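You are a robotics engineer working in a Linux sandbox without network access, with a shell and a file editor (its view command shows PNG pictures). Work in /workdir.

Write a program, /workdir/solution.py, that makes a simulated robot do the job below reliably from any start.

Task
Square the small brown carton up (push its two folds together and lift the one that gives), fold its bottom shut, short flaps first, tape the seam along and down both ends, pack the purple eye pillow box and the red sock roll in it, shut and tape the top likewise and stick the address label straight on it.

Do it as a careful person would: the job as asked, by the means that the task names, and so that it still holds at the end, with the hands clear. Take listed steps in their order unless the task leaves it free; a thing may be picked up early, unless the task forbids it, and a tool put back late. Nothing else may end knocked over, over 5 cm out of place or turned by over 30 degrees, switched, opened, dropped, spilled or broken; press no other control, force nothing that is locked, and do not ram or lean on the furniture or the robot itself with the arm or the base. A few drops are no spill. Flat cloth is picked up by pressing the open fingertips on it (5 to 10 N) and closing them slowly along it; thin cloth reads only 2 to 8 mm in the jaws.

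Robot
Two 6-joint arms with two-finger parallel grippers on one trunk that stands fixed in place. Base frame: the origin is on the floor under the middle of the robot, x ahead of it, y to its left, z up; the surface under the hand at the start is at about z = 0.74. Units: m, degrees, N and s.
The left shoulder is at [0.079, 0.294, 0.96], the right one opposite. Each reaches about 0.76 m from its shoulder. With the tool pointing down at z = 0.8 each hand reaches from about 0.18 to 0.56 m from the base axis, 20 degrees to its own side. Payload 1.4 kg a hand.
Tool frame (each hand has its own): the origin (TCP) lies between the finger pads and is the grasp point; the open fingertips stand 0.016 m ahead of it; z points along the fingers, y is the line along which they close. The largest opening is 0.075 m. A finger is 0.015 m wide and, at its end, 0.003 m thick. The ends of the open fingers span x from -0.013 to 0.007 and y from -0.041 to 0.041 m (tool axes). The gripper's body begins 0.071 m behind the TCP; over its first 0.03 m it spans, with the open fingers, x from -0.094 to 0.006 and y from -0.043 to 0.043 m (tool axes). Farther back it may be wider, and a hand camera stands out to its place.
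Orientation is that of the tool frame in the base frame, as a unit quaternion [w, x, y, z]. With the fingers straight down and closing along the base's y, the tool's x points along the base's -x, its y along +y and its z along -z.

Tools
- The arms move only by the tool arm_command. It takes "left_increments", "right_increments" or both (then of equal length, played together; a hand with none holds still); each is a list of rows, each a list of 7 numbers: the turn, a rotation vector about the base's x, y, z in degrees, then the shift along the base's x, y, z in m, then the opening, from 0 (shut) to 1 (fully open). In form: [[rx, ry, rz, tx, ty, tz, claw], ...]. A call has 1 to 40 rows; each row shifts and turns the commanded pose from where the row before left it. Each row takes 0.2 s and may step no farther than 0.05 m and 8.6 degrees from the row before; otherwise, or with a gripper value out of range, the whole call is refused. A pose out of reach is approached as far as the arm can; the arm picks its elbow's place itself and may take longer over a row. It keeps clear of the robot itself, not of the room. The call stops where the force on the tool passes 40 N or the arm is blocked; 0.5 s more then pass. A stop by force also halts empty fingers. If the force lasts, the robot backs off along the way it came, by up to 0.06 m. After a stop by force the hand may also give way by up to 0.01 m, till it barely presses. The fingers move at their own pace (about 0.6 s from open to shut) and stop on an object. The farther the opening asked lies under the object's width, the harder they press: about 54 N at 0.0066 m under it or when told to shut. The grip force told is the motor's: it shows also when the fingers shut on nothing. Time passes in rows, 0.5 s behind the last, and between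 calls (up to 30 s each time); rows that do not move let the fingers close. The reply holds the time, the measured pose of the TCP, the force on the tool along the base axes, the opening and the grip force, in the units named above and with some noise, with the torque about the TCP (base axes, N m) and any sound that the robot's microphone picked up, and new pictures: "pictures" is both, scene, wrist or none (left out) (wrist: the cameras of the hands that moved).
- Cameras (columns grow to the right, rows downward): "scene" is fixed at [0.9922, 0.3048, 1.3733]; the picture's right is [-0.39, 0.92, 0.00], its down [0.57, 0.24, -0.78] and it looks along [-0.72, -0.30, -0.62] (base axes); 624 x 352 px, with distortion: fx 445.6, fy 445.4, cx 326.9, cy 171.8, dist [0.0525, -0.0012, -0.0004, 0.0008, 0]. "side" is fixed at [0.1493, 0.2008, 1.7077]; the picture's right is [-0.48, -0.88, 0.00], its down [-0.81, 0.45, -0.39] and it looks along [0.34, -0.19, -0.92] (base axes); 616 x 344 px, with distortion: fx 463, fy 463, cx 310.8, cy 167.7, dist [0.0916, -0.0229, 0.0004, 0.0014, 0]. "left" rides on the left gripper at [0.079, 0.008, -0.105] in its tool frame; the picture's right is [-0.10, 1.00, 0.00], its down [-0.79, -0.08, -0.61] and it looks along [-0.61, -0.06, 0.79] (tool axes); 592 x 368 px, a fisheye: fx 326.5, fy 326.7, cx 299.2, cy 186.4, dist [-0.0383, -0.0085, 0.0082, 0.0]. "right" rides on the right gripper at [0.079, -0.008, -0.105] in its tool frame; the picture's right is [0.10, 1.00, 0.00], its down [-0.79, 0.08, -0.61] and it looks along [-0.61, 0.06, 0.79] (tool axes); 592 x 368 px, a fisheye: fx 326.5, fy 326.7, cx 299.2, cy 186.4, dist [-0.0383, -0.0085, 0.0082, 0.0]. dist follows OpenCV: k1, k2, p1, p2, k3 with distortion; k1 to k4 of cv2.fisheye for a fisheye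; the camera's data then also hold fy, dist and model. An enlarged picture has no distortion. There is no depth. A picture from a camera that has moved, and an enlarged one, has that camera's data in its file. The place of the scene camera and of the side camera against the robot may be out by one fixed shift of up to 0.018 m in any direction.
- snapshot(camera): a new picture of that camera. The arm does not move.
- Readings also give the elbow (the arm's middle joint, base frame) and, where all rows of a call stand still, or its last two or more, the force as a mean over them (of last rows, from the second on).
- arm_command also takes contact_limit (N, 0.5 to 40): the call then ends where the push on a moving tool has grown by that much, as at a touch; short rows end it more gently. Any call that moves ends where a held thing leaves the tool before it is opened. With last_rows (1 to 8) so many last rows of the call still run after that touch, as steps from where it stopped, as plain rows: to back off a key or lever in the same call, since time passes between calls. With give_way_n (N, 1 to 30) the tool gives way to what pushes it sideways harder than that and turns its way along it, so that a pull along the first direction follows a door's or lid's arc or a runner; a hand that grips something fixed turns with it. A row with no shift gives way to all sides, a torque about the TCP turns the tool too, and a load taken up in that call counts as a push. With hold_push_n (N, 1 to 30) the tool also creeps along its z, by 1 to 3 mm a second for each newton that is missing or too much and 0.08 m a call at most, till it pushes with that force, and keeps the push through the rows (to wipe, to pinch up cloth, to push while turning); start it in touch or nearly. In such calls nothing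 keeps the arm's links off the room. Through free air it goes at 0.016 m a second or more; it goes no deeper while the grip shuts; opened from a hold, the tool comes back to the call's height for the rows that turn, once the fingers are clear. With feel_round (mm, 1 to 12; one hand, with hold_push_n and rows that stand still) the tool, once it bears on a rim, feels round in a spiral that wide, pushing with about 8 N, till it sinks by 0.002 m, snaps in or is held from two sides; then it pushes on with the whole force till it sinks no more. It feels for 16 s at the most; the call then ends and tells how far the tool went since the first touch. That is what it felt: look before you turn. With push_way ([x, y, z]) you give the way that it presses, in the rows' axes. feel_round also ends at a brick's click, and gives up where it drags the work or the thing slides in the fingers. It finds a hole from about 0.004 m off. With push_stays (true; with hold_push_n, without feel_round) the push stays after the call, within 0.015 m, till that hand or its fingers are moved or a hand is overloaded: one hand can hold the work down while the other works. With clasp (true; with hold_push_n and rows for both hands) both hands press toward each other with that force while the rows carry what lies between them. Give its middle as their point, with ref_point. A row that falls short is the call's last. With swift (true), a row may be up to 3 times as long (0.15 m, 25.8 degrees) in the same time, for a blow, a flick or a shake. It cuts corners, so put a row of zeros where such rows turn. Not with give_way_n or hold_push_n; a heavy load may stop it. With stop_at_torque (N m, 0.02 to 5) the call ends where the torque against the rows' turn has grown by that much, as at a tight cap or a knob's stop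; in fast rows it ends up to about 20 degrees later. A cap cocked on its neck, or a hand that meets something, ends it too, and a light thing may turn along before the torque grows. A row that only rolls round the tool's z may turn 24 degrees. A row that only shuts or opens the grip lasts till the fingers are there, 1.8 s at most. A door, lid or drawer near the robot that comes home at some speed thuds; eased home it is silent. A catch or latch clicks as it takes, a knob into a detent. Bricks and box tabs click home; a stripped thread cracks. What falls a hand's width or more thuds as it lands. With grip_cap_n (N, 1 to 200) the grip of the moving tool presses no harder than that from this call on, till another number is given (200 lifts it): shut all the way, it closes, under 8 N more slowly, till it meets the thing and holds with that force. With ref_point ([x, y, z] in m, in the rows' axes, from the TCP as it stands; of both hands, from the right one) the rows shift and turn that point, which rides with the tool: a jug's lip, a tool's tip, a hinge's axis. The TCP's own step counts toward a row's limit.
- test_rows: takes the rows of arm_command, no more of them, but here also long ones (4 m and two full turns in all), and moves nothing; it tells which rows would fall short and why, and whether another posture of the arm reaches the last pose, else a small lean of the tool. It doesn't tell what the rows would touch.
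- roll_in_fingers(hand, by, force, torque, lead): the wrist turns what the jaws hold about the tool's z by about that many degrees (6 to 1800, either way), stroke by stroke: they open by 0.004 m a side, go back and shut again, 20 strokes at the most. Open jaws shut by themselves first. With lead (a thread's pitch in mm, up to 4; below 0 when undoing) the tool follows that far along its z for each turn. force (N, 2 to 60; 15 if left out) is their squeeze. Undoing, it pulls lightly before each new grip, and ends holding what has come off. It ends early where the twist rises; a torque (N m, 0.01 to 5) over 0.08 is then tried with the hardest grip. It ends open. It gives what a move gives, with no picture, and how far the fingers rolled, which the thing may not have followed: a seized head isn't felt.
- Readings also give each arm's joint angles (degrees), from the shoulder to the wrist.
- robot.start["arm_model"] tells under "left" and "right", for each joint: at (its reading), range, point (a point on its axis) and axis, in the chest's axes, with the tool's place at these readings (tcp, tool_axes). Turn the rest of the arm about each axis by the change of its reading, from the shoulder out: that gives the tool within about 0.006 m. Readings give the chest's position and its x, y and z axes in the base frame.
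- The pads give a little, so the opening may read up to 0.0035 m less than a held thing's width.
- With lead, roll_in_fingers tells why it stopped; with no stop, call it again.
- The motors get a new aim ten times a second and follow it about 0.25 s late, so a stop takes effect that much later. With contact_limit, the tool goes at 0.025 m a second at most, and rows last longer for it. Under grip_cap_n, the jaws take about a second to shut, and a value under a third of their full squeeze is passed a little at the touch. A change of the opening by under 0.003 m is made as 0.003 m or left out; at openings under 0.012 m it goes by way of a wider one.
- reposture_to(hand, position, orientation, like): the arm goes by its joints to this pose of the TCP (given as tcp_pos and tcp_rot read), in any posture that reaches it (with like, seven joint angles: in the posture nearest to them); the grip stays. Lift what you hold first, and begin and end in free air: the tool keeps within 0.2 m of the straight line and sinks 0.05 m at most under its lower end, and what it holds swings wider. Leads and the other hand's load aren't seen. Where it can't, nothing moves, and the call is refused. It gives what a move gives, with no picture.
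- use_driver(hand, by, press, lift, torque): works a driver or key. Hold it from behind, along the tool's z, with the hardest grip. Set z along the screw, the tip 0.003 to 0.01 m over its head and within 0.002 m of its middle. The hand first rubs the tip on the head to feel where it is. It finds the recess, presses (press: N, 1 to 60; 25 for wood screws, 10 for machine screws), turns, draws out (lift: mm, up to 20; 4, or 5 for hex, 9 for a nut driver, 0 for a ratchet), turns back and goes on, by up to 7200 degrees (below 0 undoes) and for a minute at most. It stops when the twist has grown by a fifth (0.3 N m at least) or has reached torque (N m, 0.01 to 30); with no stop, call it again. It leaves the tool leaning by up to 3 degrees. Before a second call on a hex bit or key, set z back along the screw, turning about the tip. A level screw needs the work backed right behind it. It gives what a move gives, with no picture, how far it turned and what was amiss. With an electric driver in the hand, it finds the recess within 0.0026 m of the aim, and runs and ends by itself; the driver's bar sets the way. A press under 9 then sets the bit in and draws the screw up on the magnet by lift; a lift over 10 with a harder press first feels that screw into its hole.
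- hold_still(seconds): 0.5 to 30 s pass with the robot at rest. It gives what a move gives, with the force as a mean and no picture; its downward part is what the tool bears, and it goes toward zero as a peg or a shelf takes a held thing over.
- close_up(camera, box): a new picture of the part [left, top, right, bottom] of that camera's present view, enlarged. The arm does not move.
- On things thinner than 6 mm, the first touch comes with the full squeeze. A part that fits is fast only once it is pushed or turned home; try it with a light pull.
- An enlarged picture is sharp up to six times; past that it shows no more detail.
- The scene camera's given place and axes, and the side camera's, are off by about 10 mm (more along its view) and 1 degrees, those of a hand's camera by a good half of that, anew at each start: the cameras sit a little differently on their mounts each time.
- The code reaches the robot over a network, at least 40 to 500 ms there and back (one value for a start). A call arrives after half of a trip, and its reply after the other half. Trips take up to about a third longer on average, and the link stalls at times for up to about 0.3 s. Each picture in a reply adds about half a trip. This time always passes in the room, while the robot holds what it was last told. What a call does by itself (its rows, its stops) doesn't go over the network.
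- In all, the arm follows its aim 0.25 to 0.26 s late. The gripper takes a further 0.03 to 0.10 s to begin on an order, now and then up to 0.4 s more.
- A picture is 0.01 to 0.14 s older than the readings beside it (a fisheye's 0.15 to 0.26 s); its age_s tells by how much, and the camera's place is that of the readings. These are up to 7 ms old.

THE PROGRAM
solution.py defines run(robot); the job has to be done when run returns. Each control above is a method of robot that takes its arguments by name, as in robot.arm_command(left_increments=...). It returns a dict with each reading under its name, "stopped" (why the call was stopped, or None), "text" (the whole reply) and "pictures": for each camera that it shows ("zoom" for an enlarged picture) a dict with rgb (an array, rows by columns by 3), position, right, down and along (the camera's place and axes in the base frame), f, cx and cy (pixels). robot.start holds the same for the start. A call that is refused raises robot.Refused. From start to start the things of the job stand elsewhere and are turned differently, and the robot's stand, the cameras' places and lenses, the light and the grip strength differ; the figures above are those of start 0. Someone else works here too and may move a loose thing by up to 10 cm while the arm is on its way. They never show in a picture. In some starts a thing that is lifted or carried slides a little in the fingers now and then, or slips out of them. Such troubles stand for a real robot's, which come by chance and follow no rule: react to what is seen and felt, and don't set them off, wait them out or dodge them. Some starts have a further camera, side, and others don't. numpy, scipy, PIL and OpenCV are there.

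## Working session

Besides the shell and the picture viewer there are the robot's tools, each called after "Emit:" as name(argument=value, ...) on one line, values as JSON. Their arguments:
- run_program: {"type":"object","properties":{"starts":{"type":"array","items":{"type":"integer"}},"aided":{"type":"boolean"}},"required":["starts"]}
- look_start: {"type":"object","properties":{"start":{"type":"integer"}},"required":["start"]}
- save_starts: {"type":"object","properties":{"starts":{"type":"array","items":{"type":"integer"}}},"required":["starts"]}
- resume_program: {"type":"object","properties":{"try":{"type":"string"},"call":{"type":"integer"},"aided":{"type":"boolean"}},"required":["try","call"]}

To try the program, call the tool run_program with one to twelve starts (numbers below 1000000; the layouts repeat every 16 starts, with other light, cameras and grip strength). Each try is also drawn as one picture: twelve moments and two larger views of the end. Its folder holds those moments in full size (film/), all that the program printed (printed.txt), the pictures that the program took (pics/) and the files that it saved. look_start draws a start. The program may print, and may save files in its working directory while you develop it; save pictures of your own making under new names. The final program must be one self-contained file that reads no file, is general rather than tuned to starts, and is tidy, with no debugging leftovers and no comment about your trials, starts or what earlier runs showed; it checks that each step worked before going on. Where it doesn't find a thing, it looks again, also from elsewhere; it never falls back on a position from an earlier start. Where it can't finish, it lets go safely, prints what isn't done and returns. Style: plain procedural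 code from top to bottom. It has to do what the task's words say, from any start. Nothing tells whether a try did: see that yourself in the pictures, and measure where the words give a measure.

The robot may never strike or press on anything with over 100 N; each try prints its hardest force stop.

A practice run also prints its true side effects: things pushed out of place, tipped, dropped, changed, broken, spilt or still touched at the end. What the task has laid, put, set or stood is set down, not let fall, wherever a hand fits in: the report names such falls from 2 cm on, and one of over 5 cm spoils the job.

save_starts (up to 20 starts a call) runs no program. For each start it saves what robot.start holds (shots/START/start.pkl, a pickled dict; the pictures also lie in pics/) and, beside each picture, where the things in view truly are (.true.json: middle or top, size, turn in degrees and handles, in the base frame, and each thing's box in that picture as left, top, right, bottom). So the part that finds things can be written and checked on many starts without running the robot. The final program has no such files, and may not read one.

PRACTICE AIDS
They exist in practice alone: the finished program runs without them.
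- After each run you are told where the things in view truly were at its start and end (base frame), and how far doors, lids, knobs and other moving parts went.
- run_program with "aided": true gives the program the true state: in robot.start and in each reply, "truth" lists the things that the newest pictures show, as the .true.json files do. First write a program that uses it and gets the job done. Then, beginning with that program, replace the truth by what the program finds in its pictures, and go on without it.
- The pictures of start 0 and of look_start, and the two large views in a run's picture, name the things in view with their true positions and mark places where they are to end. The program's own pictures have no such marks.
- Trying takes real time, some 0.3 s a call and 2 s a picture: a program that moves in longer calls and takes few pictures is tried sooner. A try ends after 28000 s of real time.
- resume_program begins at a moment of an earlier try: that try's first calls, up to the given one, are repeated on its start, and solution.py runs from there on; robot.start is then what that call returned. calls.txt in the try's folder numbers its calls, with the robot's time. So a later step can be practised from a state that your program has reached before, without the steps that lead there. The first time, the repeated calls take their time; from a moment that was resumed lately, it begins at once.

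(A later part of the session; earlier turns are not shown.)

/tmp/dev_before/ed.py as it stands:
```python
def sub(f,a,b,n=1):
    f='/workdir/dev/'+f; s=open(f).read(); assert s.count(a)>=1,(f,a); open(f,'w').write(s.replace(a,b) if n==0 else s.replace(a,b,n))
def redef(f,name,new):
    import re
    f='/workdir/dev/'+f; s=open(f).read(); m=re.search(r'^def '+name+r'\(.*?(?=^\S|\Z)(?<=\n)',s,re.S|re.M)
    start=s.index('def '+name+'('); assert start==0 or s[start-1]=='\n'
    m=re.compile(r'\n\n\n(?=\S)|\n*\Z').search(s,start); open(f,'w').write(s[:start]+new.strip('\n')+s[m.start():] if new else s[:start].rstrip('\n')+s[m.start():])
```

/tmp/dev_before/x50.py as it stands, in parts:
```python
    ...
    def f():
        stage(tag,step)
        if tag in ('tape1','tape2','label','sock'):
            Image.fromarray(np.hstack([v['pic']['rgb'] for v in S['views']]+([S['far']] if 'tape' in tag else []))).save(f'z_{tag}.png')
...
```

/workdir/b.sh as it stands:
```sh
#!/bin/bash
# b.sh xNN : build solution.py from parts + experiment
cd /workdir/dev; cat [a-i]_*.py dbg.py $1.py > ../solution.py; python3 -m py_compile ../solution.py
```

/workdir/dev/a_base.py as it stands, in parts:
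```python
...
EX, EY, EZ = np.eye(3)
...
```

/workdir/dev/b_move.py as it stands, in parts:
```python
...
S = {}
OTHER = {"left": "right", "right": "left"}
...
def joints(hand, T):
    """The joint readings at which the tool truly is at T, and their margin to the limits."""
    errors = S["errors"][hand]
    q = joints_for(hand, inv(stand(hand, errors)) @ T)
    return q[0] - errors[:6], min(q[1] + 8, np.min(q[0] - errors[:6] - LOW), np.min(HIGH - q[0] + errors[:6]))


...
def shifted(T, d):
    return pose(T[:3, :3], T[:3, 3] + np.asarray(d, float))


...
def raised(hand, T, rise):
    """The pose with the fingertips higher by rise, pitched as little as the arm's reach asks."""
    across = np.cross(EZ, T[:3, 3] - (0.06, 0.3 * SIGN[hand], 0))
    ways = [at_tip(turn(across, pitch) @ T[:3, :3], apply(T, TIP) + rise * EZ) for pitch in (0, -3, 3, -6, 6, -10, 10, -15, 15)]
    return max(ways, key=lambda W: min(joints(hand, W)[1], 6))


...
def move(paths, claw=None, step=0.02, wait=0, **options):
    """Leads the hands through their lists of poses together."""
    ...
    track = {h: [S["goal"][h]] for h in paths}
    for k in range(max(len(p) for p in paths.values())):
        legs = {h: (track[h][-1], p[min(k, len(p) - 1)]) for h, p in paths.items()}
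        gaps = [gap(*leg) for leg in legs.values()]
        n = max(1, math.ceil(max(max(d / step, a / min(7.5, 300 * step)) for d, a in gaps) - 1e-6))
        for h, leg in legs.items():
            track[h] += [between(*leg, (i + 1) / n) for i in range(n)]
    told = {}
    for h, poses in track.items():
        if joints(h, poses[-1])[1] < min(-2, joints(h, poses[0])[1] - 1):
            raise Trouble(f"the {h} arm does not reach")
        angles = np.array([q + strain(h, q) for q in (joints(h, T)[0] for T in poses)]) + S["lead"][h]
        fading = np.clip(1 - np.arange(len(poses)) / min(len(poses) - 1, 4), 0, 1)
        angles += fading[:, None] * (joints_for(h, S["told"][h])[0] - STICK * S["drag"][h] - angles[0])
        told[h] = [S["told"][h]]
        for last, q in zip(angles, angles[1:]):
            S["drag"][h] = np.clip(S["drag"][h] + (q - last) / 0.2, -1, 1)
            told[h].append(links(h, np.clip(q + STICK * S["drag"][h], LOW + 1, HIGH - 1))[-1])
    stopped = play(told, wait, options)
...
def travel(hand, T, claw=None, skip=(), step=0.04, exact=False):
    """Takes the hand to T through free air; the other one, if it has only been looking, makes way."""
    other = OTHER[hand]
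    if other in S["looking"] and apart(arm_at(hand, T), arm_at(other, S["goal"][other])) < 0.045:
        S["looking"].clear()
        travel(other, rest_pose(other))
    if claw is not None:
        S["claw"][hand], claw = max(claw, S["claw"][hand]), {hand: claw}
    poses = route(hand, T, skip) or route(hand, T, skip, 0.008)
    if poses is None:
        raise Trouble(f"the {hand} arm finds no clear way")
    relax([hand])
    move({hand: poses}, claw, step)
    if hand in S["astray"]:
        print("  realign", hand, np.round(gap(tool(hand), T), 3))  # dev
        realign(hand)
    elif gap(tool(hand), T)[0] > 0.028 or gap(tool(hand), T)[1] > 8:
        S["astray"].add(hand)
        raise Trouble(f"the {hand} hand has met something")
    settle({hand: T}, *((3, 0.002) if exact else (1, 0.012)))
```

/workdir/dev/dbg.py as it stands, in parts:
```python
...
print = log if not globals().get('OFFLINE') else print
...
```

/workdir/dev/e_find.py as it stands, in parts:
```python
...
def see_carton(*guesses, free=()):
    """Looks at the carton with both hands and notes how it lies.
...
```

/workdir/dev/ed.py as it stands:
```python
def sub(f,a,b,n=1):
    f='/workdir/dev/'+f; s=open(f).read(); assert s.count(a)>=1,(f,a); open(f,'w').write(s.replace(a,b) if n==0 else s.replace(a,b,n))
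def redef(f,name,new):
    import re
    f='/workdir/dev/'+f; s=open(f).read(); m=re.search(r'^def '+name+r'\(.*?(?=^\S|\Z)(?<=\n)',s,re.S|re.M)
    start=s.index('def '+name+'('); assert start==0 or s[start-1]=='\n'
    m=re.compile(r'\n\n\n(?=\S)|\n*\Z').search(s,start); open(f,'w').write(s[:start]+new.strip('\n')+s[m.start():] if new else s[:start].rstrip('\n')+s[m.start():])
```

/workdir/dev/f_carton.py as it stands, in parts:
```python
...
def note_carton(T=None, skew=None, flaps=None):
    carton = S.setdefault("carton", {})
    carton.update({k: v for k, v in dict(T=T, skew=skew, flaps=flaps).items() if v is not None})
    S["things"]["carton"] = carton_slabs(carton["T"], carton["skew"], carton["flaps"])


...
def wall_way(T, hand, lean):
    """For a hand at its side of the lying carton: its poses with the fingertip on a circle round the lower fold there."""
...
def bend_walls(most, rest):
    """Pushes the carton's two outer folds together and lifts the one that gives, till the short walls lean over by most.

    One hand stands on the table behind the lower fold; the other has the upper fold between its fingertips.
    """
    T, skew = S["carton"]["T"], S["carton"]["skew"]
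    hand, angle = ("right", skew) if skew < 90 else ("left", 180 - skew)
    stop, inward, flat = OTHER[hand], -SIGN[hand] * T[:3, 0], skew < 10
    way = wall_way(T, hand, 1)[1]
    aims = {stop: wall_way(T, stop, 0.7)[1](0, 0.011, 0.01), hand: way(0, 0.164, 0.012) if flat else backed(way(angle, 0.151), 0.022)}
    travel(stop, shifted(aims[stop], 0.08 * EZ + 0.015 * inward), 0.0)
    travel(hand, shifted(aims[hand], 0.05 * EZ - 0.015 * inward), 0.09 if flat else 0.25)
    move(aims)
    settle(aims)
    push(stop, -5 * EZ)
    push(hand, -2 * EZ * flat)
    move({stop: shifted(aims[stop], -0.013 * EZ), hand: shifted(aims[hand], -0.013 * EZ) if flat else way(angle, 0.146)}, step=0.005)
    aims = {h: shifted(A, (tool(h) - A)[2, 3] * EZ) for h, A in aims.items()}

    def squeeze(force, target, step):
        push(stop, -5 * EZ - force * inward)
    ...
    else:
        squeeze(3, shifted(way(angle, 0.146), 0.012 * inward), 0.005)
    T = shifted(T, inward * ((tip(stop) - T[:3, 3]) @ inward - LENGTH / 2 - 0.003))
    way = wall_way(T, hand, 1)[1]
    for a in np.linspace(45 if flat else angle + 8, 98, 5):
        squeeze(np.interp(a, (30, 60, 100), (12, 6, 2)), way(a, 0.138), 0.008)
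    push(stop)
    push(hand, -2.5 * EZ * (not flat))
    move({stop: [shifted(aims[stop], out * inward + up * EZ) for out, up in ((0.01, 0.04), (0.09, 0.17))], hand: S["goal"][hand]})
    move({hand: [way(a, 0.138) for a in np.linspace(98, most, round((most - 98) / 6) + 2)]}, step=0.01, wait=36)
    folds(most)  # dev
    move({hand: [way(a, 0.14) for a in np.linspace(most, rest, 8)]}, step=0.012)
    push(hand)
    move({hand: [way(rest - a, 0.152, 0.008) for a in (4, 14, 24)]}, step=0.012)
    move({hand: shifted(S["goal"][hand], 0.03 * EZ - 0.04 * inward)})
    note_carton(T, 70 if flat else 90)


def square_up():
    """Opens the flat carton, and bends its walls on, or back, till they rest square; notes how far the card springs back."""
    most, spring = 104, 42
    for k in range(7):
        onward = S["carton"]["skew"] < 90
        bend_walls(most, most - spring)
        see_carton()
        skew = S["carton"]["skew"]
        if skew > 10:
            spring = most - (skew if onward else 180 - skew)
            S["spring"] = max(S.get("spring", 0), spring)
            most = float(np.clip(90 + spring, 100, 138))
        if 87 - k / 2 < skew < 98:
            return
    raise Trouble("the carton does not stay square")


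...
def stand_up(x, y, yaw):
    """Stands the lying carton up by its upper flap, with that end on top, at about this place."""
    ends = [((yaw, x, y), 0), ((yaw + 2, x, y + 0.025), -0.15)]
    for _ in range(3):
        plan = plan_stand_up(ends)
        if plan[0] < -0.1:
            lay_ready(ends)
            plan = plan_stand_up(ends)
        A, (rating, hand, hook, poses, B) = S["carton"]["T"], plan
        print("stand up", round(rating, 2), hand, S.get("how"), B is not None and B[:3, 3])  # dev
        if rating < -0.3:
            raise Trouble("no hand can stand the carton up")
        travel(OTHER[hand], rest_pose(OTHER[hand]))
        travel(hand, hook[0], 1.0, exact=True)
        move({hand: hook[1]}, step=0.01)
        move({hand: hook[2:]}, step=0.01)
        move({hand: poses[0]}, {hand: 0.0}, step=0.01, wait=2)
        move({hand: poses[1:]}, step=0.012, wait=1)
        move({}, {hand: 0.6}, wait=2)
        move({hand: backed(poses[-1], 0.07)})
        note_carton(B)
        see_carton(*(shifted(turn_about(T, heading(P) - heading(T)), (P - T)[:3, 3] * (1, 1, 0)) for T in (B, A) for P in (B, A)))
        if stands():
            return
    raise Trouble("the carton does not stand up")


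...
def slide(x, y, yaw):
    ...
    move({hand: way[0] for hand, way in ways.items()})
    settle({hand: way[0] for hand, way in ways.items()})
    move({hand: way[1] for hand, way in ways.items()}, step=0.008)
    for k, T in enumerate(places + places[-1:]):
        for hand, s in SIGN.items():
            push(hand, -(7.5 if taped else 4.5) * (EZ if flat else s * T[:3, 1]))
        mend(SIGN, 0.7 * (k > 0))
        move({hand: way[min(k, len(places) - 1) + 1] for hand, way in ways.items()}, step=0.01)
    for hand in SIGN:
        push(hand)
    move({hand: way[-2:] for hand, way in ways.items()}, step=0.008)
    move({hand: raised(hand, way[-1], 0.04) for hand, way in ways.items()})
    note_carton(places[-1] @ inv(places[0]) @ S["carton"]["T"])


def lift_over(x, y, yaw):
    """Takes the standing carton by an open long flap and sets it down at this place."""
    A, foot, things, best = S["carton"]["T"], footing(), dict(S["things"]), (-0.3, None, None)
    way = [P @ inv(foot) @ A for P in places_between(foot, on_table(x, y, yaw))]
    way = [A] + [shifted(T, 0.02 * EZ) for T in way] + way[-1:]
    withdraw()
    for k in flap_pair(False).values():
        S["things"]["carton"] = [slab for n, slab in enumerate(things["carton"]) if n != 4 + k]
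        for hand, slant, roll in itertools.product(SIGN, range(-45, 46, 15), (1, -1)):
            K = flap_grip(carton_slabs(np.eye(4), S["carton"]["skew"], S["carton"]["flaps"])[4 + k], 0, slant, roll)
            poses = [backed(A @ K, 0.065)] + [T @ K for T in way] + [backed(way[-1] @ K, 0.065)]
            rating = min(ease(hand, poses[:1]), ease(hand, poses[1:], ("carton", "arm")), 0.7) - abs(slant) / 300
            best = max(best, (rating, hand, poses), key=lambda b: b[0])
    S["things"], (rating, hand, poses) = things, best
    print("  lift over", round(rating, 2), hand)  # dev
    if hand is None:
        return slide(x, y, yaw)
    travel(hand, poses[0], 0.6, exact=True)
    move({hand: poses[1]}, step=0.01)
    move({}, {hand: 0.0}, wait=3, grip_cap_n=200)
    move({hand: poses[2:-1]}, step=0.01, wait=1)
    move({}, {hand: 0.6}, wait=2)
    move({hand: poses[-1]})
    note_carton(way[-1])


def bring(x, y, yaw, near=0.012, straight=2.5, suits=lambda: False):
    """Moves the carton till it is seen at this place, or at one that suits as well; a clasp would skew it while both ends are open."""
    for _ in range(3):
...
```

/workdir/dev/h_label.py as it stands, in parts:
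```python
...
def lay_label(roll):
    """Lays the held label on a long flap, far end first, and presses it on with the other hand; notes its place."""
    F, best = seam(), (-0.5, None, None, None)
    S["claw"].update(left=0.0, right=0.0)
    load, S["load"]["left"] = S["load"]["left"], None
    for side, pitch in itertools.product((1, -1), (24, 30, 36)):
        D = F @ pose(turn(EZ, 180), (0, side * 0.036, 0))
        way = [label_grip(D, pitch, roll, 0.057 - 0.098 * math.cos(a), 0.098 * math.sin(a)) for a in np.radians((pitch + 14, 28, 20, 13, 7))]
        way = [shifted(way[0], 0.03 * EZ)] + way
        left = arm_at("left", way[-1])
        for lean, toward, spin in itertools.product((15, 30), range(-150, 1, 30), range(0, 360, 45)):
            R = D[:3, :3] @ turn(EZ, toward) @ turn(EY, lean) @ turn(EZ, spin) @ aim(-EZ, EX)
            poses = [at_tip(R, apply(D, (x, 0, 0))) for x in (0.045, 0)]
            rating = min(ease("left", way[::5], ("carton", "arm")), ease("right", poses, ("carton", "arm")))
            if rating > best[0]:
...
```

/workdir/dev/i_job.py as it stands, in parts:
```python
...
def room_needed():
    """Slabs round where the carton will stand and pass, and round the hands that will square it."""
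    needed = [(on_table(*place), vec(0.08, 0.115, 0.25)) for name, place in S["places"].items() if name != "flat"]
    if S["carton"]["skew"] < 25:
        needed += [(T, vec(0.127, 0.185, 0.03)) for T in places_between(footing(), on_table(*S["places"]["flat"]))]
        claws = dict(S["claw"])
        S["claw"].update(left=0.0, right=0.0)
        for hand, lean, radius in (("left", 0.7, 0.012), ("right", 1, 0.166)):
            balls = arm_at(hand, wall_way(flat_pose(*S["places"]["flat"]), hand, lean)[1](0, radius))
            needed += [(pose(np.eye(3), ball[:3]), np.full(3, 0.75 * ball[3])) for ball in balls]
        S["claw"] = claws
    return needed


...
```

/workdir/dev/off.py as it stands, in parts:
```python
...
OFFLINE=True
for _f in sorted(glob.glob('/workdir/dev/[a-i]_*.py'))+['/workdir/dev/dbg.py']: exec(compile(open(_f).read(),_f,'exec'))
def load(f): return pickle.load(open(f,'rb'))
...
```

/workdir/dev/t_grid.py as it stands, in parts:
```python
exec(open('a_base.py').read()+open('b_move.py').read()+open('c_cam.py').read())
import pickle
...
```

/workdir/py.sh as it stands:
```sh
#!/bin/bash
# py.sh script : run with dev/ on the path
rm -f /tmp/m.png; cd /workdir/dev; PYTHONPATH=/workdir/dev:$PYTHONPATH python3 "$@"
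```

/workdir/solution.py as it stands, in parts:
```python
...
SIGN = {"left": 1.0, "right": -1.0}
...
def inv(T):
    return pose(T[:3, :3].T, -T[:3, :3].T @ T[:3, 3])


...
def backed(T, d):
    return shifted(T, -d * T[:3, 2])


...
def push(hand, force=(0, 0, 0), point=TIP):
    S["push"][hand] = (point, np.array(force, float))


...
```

```bash
cd /workdir; python3 - <<'EOF'
from PIL import Image
import glob
a=Image.open('runs/124_start172/pics/120_right.png').crop((230,170,400,300)).rotate(180).resize((850,650),Image.BICUBIC)
b=Image.open('runs/124_start174/pics/819_right.png').crop((180,20,400,260)).resize((596,650),Image.BICUBIC)
M=Image.new('RGB',(1446,650)); M.paste(a,(0,0)); M.paste(b,(850,0)); M.save('/tmp/m.png')
EOF
ls runs/00[0-9]*/ | head -40; ls runs/00[1-4]*/pics | grep zoom | head
```

```text
runs/002_start4/:
calls.txt
film.png
printed.txt
solution.py
z_cart.png
z_gun.png
z_leaf.png
z_leaf_a.png
z_leaf_b.png
z_leaf_c.png
z_leaf_d.png

runs/003_start0/:
calls.txt
film.png
printed.txt
solution.py
z_a.png
z_b.png
z_c.png
z_d.png
z_e.png
z_f.png
z_g.png
z_h.png
z_i.png

runs/004_start0/:
calls.txt
film.png
printed.txt
solution.py
z_g0.pkl
z_g0.png
z_g1.pkl
z_g1.png
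z_g2.pkl
z_g2.png
z_g3.pklls: cannot access 'runs/00[1-4]*/pics': No such file or directory
```

View /tmp/m.png

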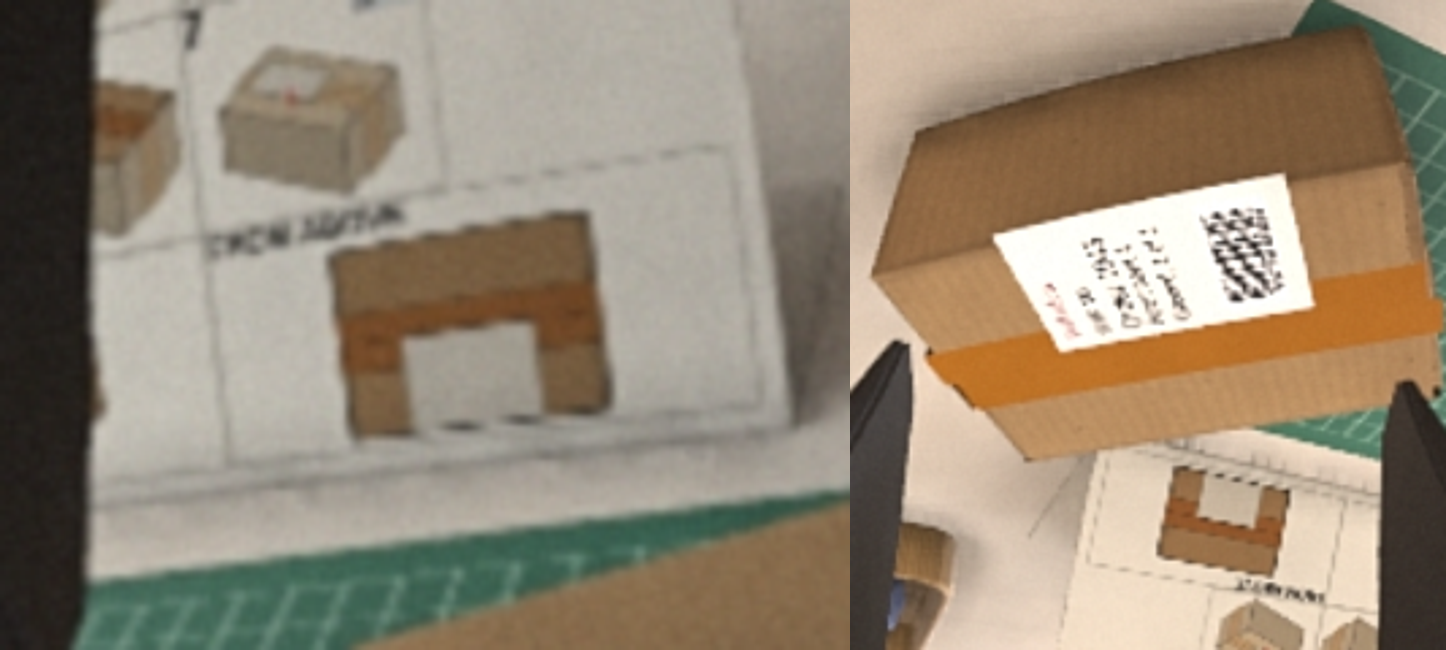

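```bash
cd /workdir; cat > /tmp/e.py <<'EOF'
from ed import *
sub('h_label.py','(0, side * 0.036, 0)','(0, side * 0.032, 0)')
sub('f_carton.py','''    travel(stop, shifted(aims[stop], 0.08 * EZ + 0.015 * inward), 0.0)
    travel(hand, shifted(aims[hand], 0.05 * EZ - 0.015 * inward), 0.09 if flat else 0.25)
''','''    travel(stop, raised(stop, shifted(aims[stop], 0.015 * inward), 0.08), 0.0)
    travel(hand, raised(hand, shifted(aims[hand], -0.015 * inward), 0.05), 0.09 if flat else 0.25)
''')
sub('f_carton.py','''    way = wall_way(T, hand, 1)[1]
    for a in np.linspace(45 if flat''','''    note_carton(T, 70 if flat else 90)
    way = wall_way(T, hand, 1)[1]
    for a in np.linspace(45 if flat''')
sub('f_carton.py','''    move({stop: [shifted(aims[stop], out * inward + up * EZ) for out, up in ((0.01, 0.04), (0.09, 0.17))], hand: S["goal"][hand]})''',
'''    move({stop: [raised(stop, shifted(aims[stop], out * inward), up) for out, up in ((0.01, 0.04), (0.09, 0.17))], hand: S["goal"][hand]})''')
sub('f_carton.py','''    move({hand: shifted(S["goal"][hand], 0.03 * EZ - 0.04 * inward)})
    note_carton(T, 70 if flat else 90)
''','''    move({hand: raised(hand, shifted(S["goal"][hand], -0.04 * inward), 0.03)})
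''')
sub('i_job.py','''    if S["carton"]["skew"] < 25:
        see_carton()
        bring(*S["places"]["flat"]''','''    see_carton()
    if S["carton"]["skew"] < 25:
        bring(*S["places"]["flat"]''')
sub('b_move.py','''    other = OTHER[hand]
    if other in S["looking"] and''','''    other = OTHER[hand]
    if joints(hand, T)[1] < 1:
        print("  pitched", hand, round(joints(hand, T)[1], 1), site())  # dev
        T = raised(hand, T, 0)
    if other in S["looking"] and''')
sub('b_move.py','''    for h, poses in track.items():
        if joints(h, poses[-1])[1] <''','''    for h, poses in track.items():
        audit(h, poses)  # dev
        if joints(h, poses[-1])[1] <''')
open('/workdir/dev/dbg.py','a').write('''
def site():
    import traceback
    st=[x for x in traceback.extract_stack() if x.name not in ('move','travel','settle','audit','site','follow','way','<lambda>')]
    return f"{st[-2].name}>{st[-1].name}:{st[-1].lineno}"
def audit(h,poses):
    m=[joints(h,T)[1] for T in poses[1:]]
    if min(m)<6 and not globals().get('OFFLINE'):
        with open('margins.txt','a') as f: f.write(f"{site()} {h} {m[-1]:.1f} {min(m):.1f} {S['reply']['time']:.0f}\\n")
''')
EOF
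./py.sh /tmp/e.py; grep -n "def fit_carton" -A42 dev/[a-i]_*.py | cut -d- -f3-; cat dev/g_flaps.py
```

```text
dev/e_find.py:197:def fit_carton(views, guess, loose, free):
    """Near a guess, how well the carton suits the pictures, how clearly they show it, and its pose, skew and flaps."""
    skew, flaps, centre = S["carton"]["skew"], S["carton"]["flaps"].copy(), guess[:3, 3] * (1, 1, 0)

    def placed(x):
        return pose(turn(EZ, x[2]), centre + (x[0], x[1], 0)) @ shifted(guess, -centre), x[3] if loose else skew, flaps

    def panels(x):
        return [("card", box_corners(slab)) for slab in carton_slabs(*placed(x))]

    def contrast(k, angle):
        flaps[k] = angle
        slabs = carton_slabs(*placed(x))
        return sum(flap_contrast(view, slabs, k) for view in views) * (1 - abs(angle - S["carton"]["flaps"][k]) / 220)

    worth, x = climb(lambda x: likeness(views, panels(x))[0], (0, 0, 0, skew), (0.02, 0.02, 6, 12), 3)
    for reaches in ((10, 6, 4), (6, 4, 3)):
        for k in free:
            flaps[k] = max(range(-6, 136 if k % 2 else 94, 3), key=lambda angle: contrast(k, angle))
        x, share = fit_edges(views, lambda x: (carton_slabs(*placed(x)), [v["C"] for v in views]), x, (0.01, 0.01, 4, 6), reaches)
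    return worth * share, shows(views, panels(x), np.eye(4), 0.5) * share, placed(x)


def see_carton(*guesses, free=()):
    """Looks at the carton with both hands and notes how it lies.

    A guess is a pose of the carton, which may be off by a shift and a turn on the table. The free flaps may stand at any angle.
    Till its short bottom flaps are down the opened carton may be skewed, which shows at the corners behind the open fingers.
    """
    loose, best = S["carton"]["skew"] > 25 and S["carton"]["flaps"][[1, 3]].min() < 60, 0.25
    for turned in (0, 25, -25, 10):
        target = middle() + 0.01 * EZ
        try:
            S["views"] = [watch(hand, target, 0.38, 55, SIGN[hand] * turned) for hand in SIGN]
        except Trouble:
            withdraw()
            continue
        views = S["views"] + ([look_with_shut_fingers("right")] if loose or free else [])
        _, clear, state = max((fit_carton(views, T, loose, free) for T in guesses or [S["carton"]["T"]]), key=lambda fit: fit[0])
        if clear > best:
            note_carton(*state)
            best = clear if np.linalg.norm((middle() - target)[:2]) < 0.06 else 0.25
        tell_carton(views, clear, target)  # dev


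# ---------------------------------------------------------------- folding flaps

def upper_end():
    return int(S["carton"]["T"][2, 2] > 0)


def crease(k):
    """The frame of an upper flap's crease: x along it, y into the carton, z up."""
    F = carton_slabs(S["carton"]["T"], S["carton"]["skew"], np.zeros(8))[4 + k][0]
    inward = F[:3, 1] * np.sign((S["carton"]["T"][:3, 3] - F[:3, 3]) @ F[:3, 1])
    return pose(np.column_stack([np.cross(inward, F[:3, 2]), inward, F[:3, 2]]), apply(F, (0, 0, -FLAP / 2)))


def on_flap(angle, out, along, over):
    """A point over a flap's outer face, in its crease's frame."""
    return turn(EX, -angle) @ vec(along, -BOARD / 2 - over, out)


def flap_pair(short):
    """The upper short or long flaps, by the hand that each is nearer to."""
    pair = sorted((4 * upper_end() + int(short) + n for n in (0, 2)), key=lambda k: crease(k)[1, 3])
    return dict(right=pair[0], left=pair[1])


def scene_with(ks, angle):
    flaps = np.array(S["carton"]["flaps"], float)
    flaps[list(ks)] = angle
    return carton_slabs(S["carton"]["T"], S["carton"]["skew"], flaps)


def shell_room(T, claw, slabs):
    """How far the hand, but for its fingers' ends, keeps from the slabs."""
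    shell = hand_balls(0.075 * claw)
    shell = shell[shell[:, 2] < -0.015]
    return room(np.c_[apply(T, shell[:, :3]), shell[:, 3]], slabs)


def best_pair(options, stages):
    """Of each hand's (rating, way), the two ways that are best together and keep the arms apart at these stages."""
    found = {hand: sorted(o, key=lambda f: -f[0])[:40] for hand, o in options.items()}
    balls = {hand: [[arm_at(hand, way(s)[0]) for s in stages] for _, way in found[hand]] for hand in SIGN}
    best = (-0.3, None)
    for (i, (a, left)), (j, (b, right)) in itertools.product(enumerate(found["left"]), enumerate(found["right"])):
        if min(a, b) + 0.1 * (a + b) > best[0]:
            between_arms = min(apart(p, q) for p, q in zip(balls["left"][i], balls["right"][j]))
            best = max(best, (min(a, b, between_arms / 0.025) + 0.1 * (a + b), dict(left=left, right=right)), key=lambda o: o[0])
    print("  rated", round(best[0], 2))  # dev
    if best[1] is None:
        raise Trouble("the hands cannot reach the flaps")
    return best[1]


def short_ways(hand, k, last):
    """Ways for the open hand to fold a short flap with one finger and then squeeze it towards its wall."""
    C, ways, angles = crease(k), [], (0, 45, 90, max(last, 120))
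    others = [slab for n, slab in enumerate(S["things"]["carton"]) if n in (0, 2) or n >= 4 and n % 2 == 0]
    for roll, along, lean, first, final in itertools.product((1, -1), np.arange(-0.045, 0.046, 0.015), range(-30, 31, 10), (-15, 0, 20, 40), (0, 12)):
        def way(angle, over=0.0, how=(roll, along, lean, first, final)):
            roll, along, lean, first, final = how
            p = on_flap(angle, 0.05, along, over + 0.002)
            R = turn(EX, np.interp(angle, (0, 110), (first, final))) @ turn(EY, lean) @ aim(-EZ, roll * EX)
            width = min(0.075, p[1] + 0.003 + over + max(0, 130 - angle) * 0.0008)
            return C @ at_tip(R, p, (0, -roll * (width / 2 + 0.0015), 0.014)), width / 0.075
        if min(joints(hand, way(*stage)[0])[1] for stage in ((0, 0.022), (angles[-1], 0), (60, 0.02))) > 5:
            free = min(shell_room(*way(a), others) for a in angles[2:])
            if free > -0.004:
                rating = min(ease(hand, [way(a)[0] for a in angles], ("carton", "arm")), (free + 0.005) / 0.01)
                ways.append((rating - abs(first) / 300 - abs(lean) / 300 - final / 60, way))
    return ways


def long_ways(hand, k, pair, along):
    """Ways for the fingers to fold a long flap, touching it at this place along the seam.

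    They are shut, but for the right hand's at the bottom: it folds with one finger, and the other ends behind the wall.
    """
    C, ways, angles = crease(k), [], (0, 30, 60, 90)
    along *= C[:3, 0] @ seam()[:3, 0]
    scenes = [scene_with(pair.values(), a) for a in angles]
    astride = hand == "right" and not upper_end()
    radii = (0.055, 0.052, 0.044) if upper_end() else (0.058, 0.058, 0.056) if astride else (0.055, 0.05, 0.04)
    for roll, lean, first in itertools.product(range(0, 360, 180 if astride else 30), range(-45, 46, 15), (10, 25, 40, 55)):
        def way(angle, over=0.0, claw=float(astride), how=(roll, lean, first)):
            roll, lean, first = how
            last = (25 if astride else 12, np.clip(lean, -18, 18)) if upper_end() or astride else (first - np.clip(first - 20, 0, 20), lean)
            R = turn(EX, np.interp(angle, (0, 90), (first, last[0]))) @ turn(EY, np.interp(angle, (30, 90), (lean, last[1])))
            finger = TIP - 0.0375 * claw * math.cos(math.radians(roll)) * EY
            touch = on_flap(angle, np.interp(angle, (0, 50, 90), radii), along, over + 0.004)
            return C @ at_tip(R @ turn(EZ, roll) @ aim(-EZ, EX), touch, finger), claw
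        if min(joints(hand, way(*stage)[0])[1] for stage in ((0, 0.02), (90, 0), (40, 0.02))) > 6:
            free = min(shell_room(*way(a), scene) for a, scene in zip(angles, scenes))
            if free > 0.001:
                ways.append((min(ease(hand, [way(a)[0] for a in angles], ("carton", "arm")), free / 0.012) - abs(lean) / 200, way))
    return ways


def hold_way(folding):
    """A way for the right hand to come down astride its long flap, one finger on a short flap and one behind the wall."""
    F, best = seam(), (-0.3, None)
    left = np.vstack([arm_at("left", folding(a)[0]) for a in (0, 45, 90)])
    for roll, lean, ahead in itertools.product((1, -1), (2, 6, 10, 14), (5, 0, -5)):
        def way(rise, slack=0.0, how=(roll, lean, ahead)):
            R = turn(EX, -how[1]) @ aim(-EZ, how[0] * EX) @ turn(EY, -how[2])
            inner = vec(-0.055, WIDTH / 2 + BOARD - 0.044 - slack, rise - 0.011)
            return F @ at_tip(R, inner, vec(0, how[0] * (0.0225 + slack), 0.016)), (0.045 + 2 * slack) / 0.075
        rating = min(ease("right", [way(rise)[0] for rise in (0, 0.104)], ("carton", "arm")),
                     apart(left, arm_at("right", way(0)[0])) / 0.025, 0.7)
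        best = max(best, (rating - lean / 100 + (ahead - 5) / 50, way), key=lambda b: b[0])
    print("  rated hold", round(best[0], 2))  # dev
    if best[1] is None:
        raise Trouble("the right hand cannot hold the carton")
    return best[1]


def follow(ways, stages, gain=0.9, **options):
    """Leads the hands through stages of their ways, with the aims running ahead by what the soft joints trail."""
    for stage in stages:
        aims = {h: way(*np.atleast_1d(stage)) for h, way in ways.items()}
        mend(ways, gain)
        move({h: a[0] for h, a in aims.items()}, {h: a[1] for h, a in aims.items()}, step=0.008, **options)


def come_to(ways, *stage):
    for hand, way in ways.items():
        travel(hand, *way(*stage))
    settle({hand: way(*stage)[0] for hand, way in ways.items()})


def drifted(ways, drift):
    return {h: lambda *stage, way=way: (shifted(way(*stage)[0], drift), way(*stage)[1]) for h, way in ways.items()}


def fold_short(last):
    """Folds the short flaps, each as far as last tells for its hand; the hand at one that is down already goes first and holds the carton."""
    pair = flap_pair(True)
    S["claw"].update(left=1.0, right=1.0)
    ways = best_pair({h: short_ways(h, k, last[h]) for h, k in pair.items()}, (45, 90, 120))
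    ways = {h: lambda angle, over=0.0, way=way, h=h: way(min(angle, last[h]), over) for h, way in ways.items()}
    come_to(ways, 0, 0.022)
    most, down = max(last.values()), [h for h, k in pair.items() if S["carton"]["flaps"][k] > 50]
    stages, leading = np.linspace(0, most, round(most / 9)), dict(ways)
    if len(down) == 1:
        follow({down[0]: ways[down[0]]}, stages)
        leading[down[0]] = lambda _: ways[down[0]](most)
    follow(leading, stages)
    follow(ways, [most], wait=15)
    relax(ways)
    for angle in (130, 105, 80):
        move({h: way(angle, 0.004)[0] for h, way in ways.items()}, {h: way(angle, 0.004)[1] for h, way in ways.items()})
    move({h: way(60, 0.02)[0] for h, way in ways.items()})
    S["carton"]["flaps"][list(pair.values())] = 90
    note_carton(skew=SHUT_SKEW)
    see_carton(free=range(4 * upper_end(), 4 * upper_end() + 4))


def inner_finger(hand):
    """The end of the finger that is nearer to the seam, in the tool's frame."""
    return min((TIP + s * 0.0375 * S["claw"][hand] * EY for s in (1, -1)), key=lambda p: abs(apply(inv(seam()) @ tool(hand), p)[1]))


def turn_flap(hand, way, staying=None):
    """Turns a long flap down with a force that grows with the lag; a staying hand, with its own push, takes it up sideways."""
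    C, force, wanted = crease(flap_pair(False)[hand]), 1.0, 12.0
    own = staying and S["push"][staying][1]
    if staying:
        anchor(staying)
    for _ in range(20):
        _, inward, up = apply(inv(C) @ tool(hand), inner_finger(hand))
        angle = max(0.0, math.degrees(math.atan2(inward, up)) + 6)
        if angle > 80 or angle > 65 and force == 14:
            return
        force, wanted = np.clip(force + 0.14 * (wanted - angle), 1, 14), np.clip(angle + 12, wanted, 90)
        push(hand, force * C[:3, :3] @ turn(EX, -angle - 3) @ EY, inner_finger(hand))
        if staying:
            push(staying, own - S["push"][hand][1] * (1.1, 1.1, 0), inner_finger(staying))
        move({h: S["goal"][h] for h in [staying] if h} | {hand: way(wanted)[0]}, step=0.008)
        trace_fold((round(angle), round(wanted), round(float(force), 1)), SIGN if staying else [hand])  # dev
        mend(SIGN if staying else [hand], 0.5)
    raise Trouble("a long flap jams")


def fold_long():
    """Folds the long flaps in turn, while the other hand keeps the light carton from sliding.

    At the bottom the left hand stands against its own flap for the first one, nearer to the crease. On top, where the
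    contents keep a short flap from resting level, the right hand holds that down. The first flap is pressed for the second.
    """
    pair, flaps = flap_pair(False), S["carton"]["flaps"]
    fresh = max(flaps[list(pair.values())]) < 25
    first = "right" if not upper_end() else "left" if fresh else max(pair, key=lambda h: flaps[pair[h]])
    second = OTHER[first]
    S["claw"].update(left=0.0, right=float(not upper_end()))
    ways = best_pair({h: long_ways(h, k, pair, -0.045 * upper_end()) for h, k in pair.items()}, (45, 90))
    holding = {"right": hold_way(ways["left"])} if upper_end() and first == "left" else None

    def press(hands, on_top, on_flaps, wait=0):
        """Presses more lightly while the carton stands on its open flaps, which would buckle."""
        for h in hands:
            push(h, -(on_top if upper_end() else on_flaps) * EZ, inner_finger(h))
        move({h: S["goal"][h] for h in hands}, wait=wait)
        trace_fold(("press", on_top), hands)  # dev

    if holding:
        travel("left", rest_pose("left"))
        come_to(holding, 0.104, 0.008)
        follow(holding, [(rise, 0.008) for rise in (0.075, 0.05, 0.03, 0.015, 0.006)] + [(0, 0.004), (0, 0)])
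        push("right", -5 * EZ)
        move({"right": S["goal"]["right"]})
        drift = (tip("right") - apply(S["goal"]["right"], TIP)) * (1, 1, 0)
        ways, holding = drifted(ways, drift), drifted(holding, drift)
        S["carton"]["T"] = shifted(S["carton"]["T"], drift)
        trace_fold(drift.round(3), holding)  # dev
        come_to({first: ways[first]}, 0, 0.02)
        follow({first: ways[first]}, [0])
    else:
        come_to(ways, 0, 0.02)
        move({first: ways[first](0)[0], second: shifted(ways[second](0)[0], -0.012 * EZ)}, step=0.008)
    turn_flap(first, ways[first], second if holding or fresh else None)
    flaps[[*flap_pair(True).values(), pair[first]]] = 90
    note_carton()
    push(second)
    move({first: ways[first](90)[0], second: S["goal"][second]}, step=0.008)
    press([first], 12, 9)
    if holding:
        relax(holding)
        follow(holding, [(0.006, 0.008), (0.055, 0.008), (0.104, 0.008)], 0)
        come_to({second: ways[second]}, 0, 0.02)
    else:
        claw = 0.0 if upper_end() else 0.56
        move({first: ways[first](90, 0, claw)[0], second: ways[second](0, 0.01)[0]}, {first: claw}, step=0.008, wait=2)
    follow({second: ways[second]}, [0])
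    press([first], 19, 10.5)
    turn_flap(second, ways[second], first)
    move({second: ways[second](90)[0]}, step=0.008)
    press(SIGN, 14, 11, 8)
    relax(ways)
    move({h: tool(h) for h in SIGN})
    trace_fold("off", SIGN)  # dev
    for stage in ((70, 0.005), (40, 0.02)):
        move({h: way(*stage)[0] for h, way in ways.items()}, {h: way(*stage)[1] for h, way in ways.items()})
    flaps[[*flap_pair(True).values(), *pair.values()]] = 90, 90, 90 - S["spring"], 90 - S["spring"]
    note_carton()
    see_carton(free=list(pair.values()))


def shut_end():
    """Folds the upper short flaps far enough for them to rest level, then the long ones over them."""
    short, long = list(flap_pair(True).values()), list(flap_pair(False).values())
    see_carton(free=long + short)
    bring(*S["places"]["packing" if upper_end() else "standing"], near=0.035 if upper_end() else 0.055, straight=8)
    last = float(np.clip(92 + 1.32 * S["spring"], 105, 154))
    if max(S["carton"]["flaps"][long]) < 20 and min(S["carton"]["flaps"][short]) < 88:
        fold_short(dict(left=last, right=min(last, 128) if upper_end() else last))
        if min(S["carton"]["flaps"][short]) < 65:
            raise Trouble("the short flaps do not stay down")
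    fold_long()
    if min(S["carton"]["flaps"][long]) < 28:
        raise Trouble("the long flaps do not stay over the short ones")
```

```bash
cd /workdir; cat > /tmp/e.py <<'EOF'
from ed import *
sub('f_carton.py','''        move({}, {hand: 0.6}, wait=2)
        move({hand: backed(poses[-1], 0.07)})
        note_carton(B)
''','''        note_carton(B)
        move({}, {hand: 0.6}, wait=2)
        move({hand: backed(poses[-1], 0.07)})
''')
sub('f_carton.py','''    for hand in SIGN:
        push(hand)
    move({hand: way[-2:] for hand, way in ways.items()}, step=0.008)
    move({hand: raised(hand, way[-1], 0.04) for hand, way in ways.items()})
    note_carton(places[-1] @ inv(places[0]) @ S["carton"]["T"])
''','''    note_carton(places[-1] @ inv(places[0]) @ S["carton"]["T"])
    for hand in SIGN:
        push(hand)
    move({hand: way[-2:] for hand, way in ways.items()}, step=0.008)
    move({hand: raised(hand, way[-1], 0.04) for hand, way in ways.items()})
''')
sub('f_carton.py','''    move({}, {hand: 0.6}, wait=2)
    move({hand: poses[-1]})
    note_carton(way[-1])
''','''    note_carton(way[-1])
    move({}, {hand: 0.6}, wait=2)
    move({hand: poses[-1]})
''')
sub('f_carton.py','''    for hand in SIGN:
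        push(hand)
    move({hand: poses[-2:] for hand, poses in plan.items()}, step=0.008)
    note_carton(way[-1])
''','''    note_carton(way[-1])
    for hand in SIGN:
        push(hand)
    move({hand: poses[-2:] for hand, poses in plan.items()}, step=0.008)
''')
EOF
./py.sh /tmp/e.py; ./b.sh x50; echo STOP=9 >> solution.py; python3 -m py_compile solution.py && echo ok
```

```text
ok
```

Emit:
run_program(starts=[176,177,179,181,183,184,185,187,188,189,190,191], aided=true)

```text
start 176: the program ran to its end; ended at 1299 s after 759 calls; force stops 0; side effects: none; picture: runs/126_start176/film.png
truly, at the start (base frame, m): small brown carton middle [0.44, 0.015, 0.742], turned -90.0 degrees; purple eye pillow box middle [0.338, 0.28, 0.758], turned -84.0 degrees; small brown carton inside top [0.395, 0.015, 0.818], turned -90.0 degrees; red sock roll middle [0.37, -0.32, 0.76], turned -86.0 degrees; address label middle [0.52, 0.305, 0.815], turned -90.0 degrees; small brown carton back bottom flap middle [0.351, -0.135, 0.751], turned to 0.0 degrees (shut 90.0, open 0.0); small brown carton left bottom flap middle [0.355, 0.05, 0.748], turned to 0.0 degrees (shut 90.0, open 0.0); small brown carton left wall middle [0.44, 0.05, 0.748], turned to 2.0 degrees (shut 90.0, open 0.0); small brown carton back wall middle [0.44, -0.135, 0.751], turned to 178.0 degrees (shut 90.0, open 0.0); small brown carton front bottom flap middle [0.351, 0.015, 0.742], turned to 0.0 degrees (shut 90.0, open 0.0); label feeder middle [0.546, 0.305, 0.777], turned -90.0 degrees; small brown carton left top flap middle [0.525, 0.05, 0.748], turned to 0.0 degrees (shut 90.0, open 0.0); small brown carton back top flap middle [0.529, -0.135, 0.751], turned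 to 0.0 degrees (shut 90.0, open 0.0); small brown carton front top flap middle [0.529, 0.015, 0.742], turned to 0.0 degrees (shut 90.0, open 0.0); red tape gun middle [0.458, -0.448, 0.769], turned 5.0 degrees; carton leaflet middle [0.724, 0.02, 0.873], turned -90.0 degrees
truly, at the end (base frame, m): small brown carton middle [0.481, -0.075, 0.792], turned -47.0 degrees; address label middle [0.406, -0.152, 0.845], turned -136.0 degrees; small brown carton back wall middle [0.373, -0.185, 0.792], turned to 92.6 degrees (shut 90.0, open 0.0); small brown carton back top flap middle [0.401, -0.159, 0.843], turned to 90.2 degrees (shut 90.0, open 0.0); red tape gun middle [0.457, -0.447, 0.769], turned 5.0 degrees; small brown carton right top flap middle [0.476, -0.185, 0.839], turned to 89.9 degrees (shut 90.0, open 0.0); small brown carton right wall middle [0.504, -0.212, 0.792], turned to 87.4 degrees (shut 90.0, open 0.0); small brown carton back bottom flap middle [0.401, -0.159, 0.742], turned to 90.0 degrees (shut 90.0, open 0.0); small brown carton left top flap middle [0.378, -0.075, 0.839], turned to 89.9 degrees (shut 90.0, open 0.0); label feeder middle [0.546, 0.305, 0.777], turned -90.0 degrees; small brown carton front top flap middle [0.453, -0.101, 0.843], turned to 90.2 degrees (shut 90.0, open 0.0); small brown carton left wall middle [0.35, -0.049, 0.792], turned to 87.4 degrees (shut 90.0, open 0.0)
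truly, parts that move: small brown carton back bottom flap turns from 90 (shut) to 0 (open) degrees: 0 at the start, -2.7 to 90.4 on the way, 90 at the end; small brown carton left bottom flap turns from 90 (shut) to 0 (open) degrees: 0 at the start, 0 to 156.5 on the way, 89.7 at the end; small brown carton left wall turns from 90 (shut) to 0 (open) degrees: 2 at the start, 2 to 135 on the way, 87.4 at the end; small brown carton back wall turns from 90 (shut) to 0 (open) degrees: 178 at the start, 45 to 178 on the way, 92.6 at the end; small brown carton front bottom flap turns from 90 (shut) to 0 (open) degrees: 0 at the start, 0 to 90.4 on the way, 90 at the end; small brown carton left top flap turns from 90 (shut) to 0 (open) degrees: 0 at the start, 0 to 152.5 on the way, 89.9 at the end; small brown carton back top flap turns from 90 (shut) to 0 (open) degrees: 0 at the start, -1 to 90.3 on the way, 90.2 at the end; small brown carton front top flap turns from 90 (shut) to 0 (open) degrees: 0 at the start, -0.5 to 90.3 on the way, 90.2 at the end

start 177: the program ran to its end; ended at 1237 s after 821 calls; force stops 0; side effects: none; picture: runs/126_start177/film.png
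truly, at the start (base frame, m): purple eye pillow box middle [0.428, 0.217, 0.758], turned 174.0 degrees; small brown carton inside top [0.434, 0.002, 0.818], turned -100.0 degrees; red sock roll middle [0.425, -0.303, 0.76], turned -84.0 degrees; address label middle [0.576, 0.331, 0.815], turned -94.0 degrees; small brown carton back bottom flap middle [0.364, -0.138, 0.751], turned to 0.0 degrees (shut 90.0, open 0.0); small brown carton right bottom flap middle [0.362, -0.173, 0.744], turned to -0.0 degrees (shut 90.0, open 0.0); small brown carton left bottom flap middle [0.401, 0.043, 0.748], turned to 0.0 degrees (shut 90.0, open 0.0); small brown carton back wall middle [0.452, -0.154, 0.751], turned to 178.0 degrees (shut 90.0, open 0.0); small brown carton front bottom flap middle [0.391, 0.01, 0.742], turned to 0.0 degrees (shut 90.0, open 0.0); small brown carton left wall middle [0.484, 0.028, 0.748], turned to 2.0 degrees (shut 90.0, open 0.0); small brown carton back top flap middle [0.539, -0.169, 0.751], turned to 0.0 degrees (shut 90.0, open 0.0); small brown carton right top flap middle [0.529, -0.203, 0.744], turned to -0.0 degrees (shut 90.0, open 0.0); small brown carton left top flap middle [0.568, 0.013, 0.748], turned to 0.0 degrees (shut 90.0, open 0.0); small brown carton front top flap middle [0.566, -0.022, 0.742], turned to 0.0 degrees (shut 90.0, open 0.0); label feeder middle [0.602, 0.329, 0.777], turned -94.0 degrees
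truly, at the end (base frame, m): small brown carton middle [0.466, -0.087, 0.792], turned -47.0 degrees; address label middle [0.388, -0.162, 0.846], turned -137.0 degrees; small brown carton back wall middle [0.358, -0.197, 0.792], turned to 92.6 degrees (shut 90.0, open 0.0); small brown carton back top flap middle [0.386, -0.171, 0.843], turned to 90.2 degrees (shut 90.0, open 0.0); small brown carton right top flap middle [0.461, -0.197, 0.839], turned to 89.9 degrees (shut 90.0, open 0.0); small brown carton right wall middle [0.489, -0.224, 0.792], turned to 87.4 degrees (shut 90.0, open 0.0); small brown carton left top flap middle [0.363, -0.087, 0.839], turned to 89.9 degrees (shut 90.0, open 0.0); small brown carton front top flap middle [0.438, -0.113, 0.843], turned to 90.2 degrees (shut 90.0, open 0.0); small brown carton left wall middle [0.336, -0.06, 0.792], turned to 87.4 degrees (shut 90.0, open 0.0); label feeder middle [0.602, 0.329, 0.777], turned -94.0 degrees
truly, parts that move: small brown carton back bottom flap turns from 90 (shut) to 0 (open) degrees: 0 at the start, -1.5 to 90.3 on the way, 90 at the end; small brown carton right bottom flap turns from 90 (shut) to 0 (open) degrees: -0 at the start, -0 to 153.6 on the way, 89.7 at the end; small brown carton left bottom flap turns from 90 (shut) to 0 (open) degrees: 0 at the start, 0 to 153.5 on the way, 89.7 at the end; small brown carton back wall turns from 90 (shut) to 0 (open) degrees: 178 at the start, 45 to 178 on the way, 92.6 at the end; small brown carton front bottom flap turns from 90 (shut) to 0 (open) degrees: 0 at the start, -0.3 to 90.3 on the way, 90 at the end; small brown carton left wall turns from 90 (shut) to 0 (open) degrees: 2 at the start, 2 to 135 on the way, 87.4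 at the end; small brown carton back top flap turns from 90 (shut) to 0 (open) degrees: 0 at the start, -0.9 to 90.3 on the way, 90.2 at the end; small brown carton right top flap turns from 90 (shut) to 0 (open) degrees: -0 at the start, -0.4 to 126.7 on the way, 89.9 at the end

start 179: the program ran to its end; ended at 1448 s after 952 calls; force stops 0; side effects: none; picture: runs/126_start179/film.png
truly, at the start (base frame, m): purple eye pillow box middle [0.367, 0.347, 0.758], turned -47.0 degrees; small brown carton inside top [0.387, 0.155, 0.818], turned -114.0 degrees; red sock roll middle [0.464, -0.202, 0.76], turned -94.0 degrees; address label middle [0.542, 0.448, 0.815], turned -113.0 degrees; small brown carton right bottom flap middle [0.275, 0.002, 0.744], turned to -0.0 degrees (shut 90.0, open 0.0); small brown carton back bottom flap middle [0.285, 0.036, 0.751], turned to 0.0 degrees (shut 90.0, open 0.0); small brown carton back wall middle [0.367, 0.0, 0.751], turned to 178.0 degrees (shut 90.0, open 0.0); small brown carton back top flap middle [0.448, -0.036, 0.751], turned to 0.0 degrees (shut 90.0, open 0.0); small brown carton front bottom flap middle [0.346, 0.173, 0.742], turned to 0.0 degrees (shut 90.0, open 0.0); small brown carton left bottom flap middle [0.364, 0.203, 0.748], turned to 0.0 degrees (shut 90.0, open 0.0); small brown carton left wall middle [0.442, 0.169, 0.748], turned to 2.0 degrees (shut 90.0, open 0.0); small brown carton front top flap middle [0.509, 0.101, 0.742], turned to 0.0 degrees (shut 90.0, open 0.0); small brown carton left top flap middle [0.519, 0.134, 0.748], turned to 0.0 degrees (shut 90.0, open 0.0); label feeder middle [0.566, 0.438, 0.777], turned -113.0 degrees
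truly, at the end (base frame, m): small brown carton middle [0.477, -0.081, 0.792], turned -47.0 degrees; address label middle [0.399, -0.163, 0.845], turned -136.0 degrees; small brown carton back wall middle [0.37, -0.191, 0.792], turned to 92.5 degrees (shut 90.0, open 0.0); small brown carton back top flap middle [0.397, -0.165, 0.843], turned to 90.3 degrees (shut 90.0, open 0.0); small brown carton right top flap middle [0.473, -0.191, 0.839], turned to 89.9 degrees (shut 90.0, open 0.0); red tape gun middle [0.493, -0.375, 0.769], turned 4.0 degrees; small brown carton right wall middle [0.5, -0.218, 0.792], turned to 87.5 degrees (shut 90.0, open 0.0); small brown carton left top flap middle [0.373, -0.082, 0.839], turned to 90.0 degrees (shut 90.0, open 0.0); label feeder middle [0.566, 0.438, 0.777], turned -113.0 degrees; small brown carton front top flap middle [0.449, -0.107, 0.843], turned to 90.2 degrees (shut 90.0, open 0.0); small brown carton left wall middle [0.346, -0.055, 0.792], turned to 87.5 degrees (shut 90.0, open 0.0)
truly, parts that move: small brown carton right bottom flap turns from 90 (shut) to 0 (open) degrees: -0 at the start, -0 to 154.7 on the way, 89.7 at the end; small brown carton back bottom flap turns from 90 (shut) to 0 (open) degrees: 0 at the start, -1.4 to 90.4 on the way, 90 at the end; small brown carton back wall turns from 90 (shut) to 0 (open) degrees: 178 at the start, 45 to 178 on the way, 92.5 at the end; small brown carton back top flap turns from 90 (shut) to 0 (open) degrees: 0 at the start, -1 to 90.3 on the way, 90.3 at the end; small brown carton front bottom flap turns from 90 (shut) to 0 (open) degrees: 0 at the start, 0 to 90.4 on the way, 90 at the end; small brown carton left bottom flap turns from 90 (shut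) to 0 (open) degrees: 0 at the start, 0 to 153.8 on the way, 89.7 at the end; small brown carton left wall turns from 90 (shut) to 0 (open) degrees: 2 at the start, 2 to 135 on the way, 87.5 at the end; small brown carton front top flap turns from 90 (shut) to 0 (open) degrees: 0 at the start, -0.3 to 90.3 on the way, 90.2 at the end

start 181: the program ran to its end; ended at 1387 s after 831 calls; force stops 0; side effects: none; picture: runs/126_start181/film.png
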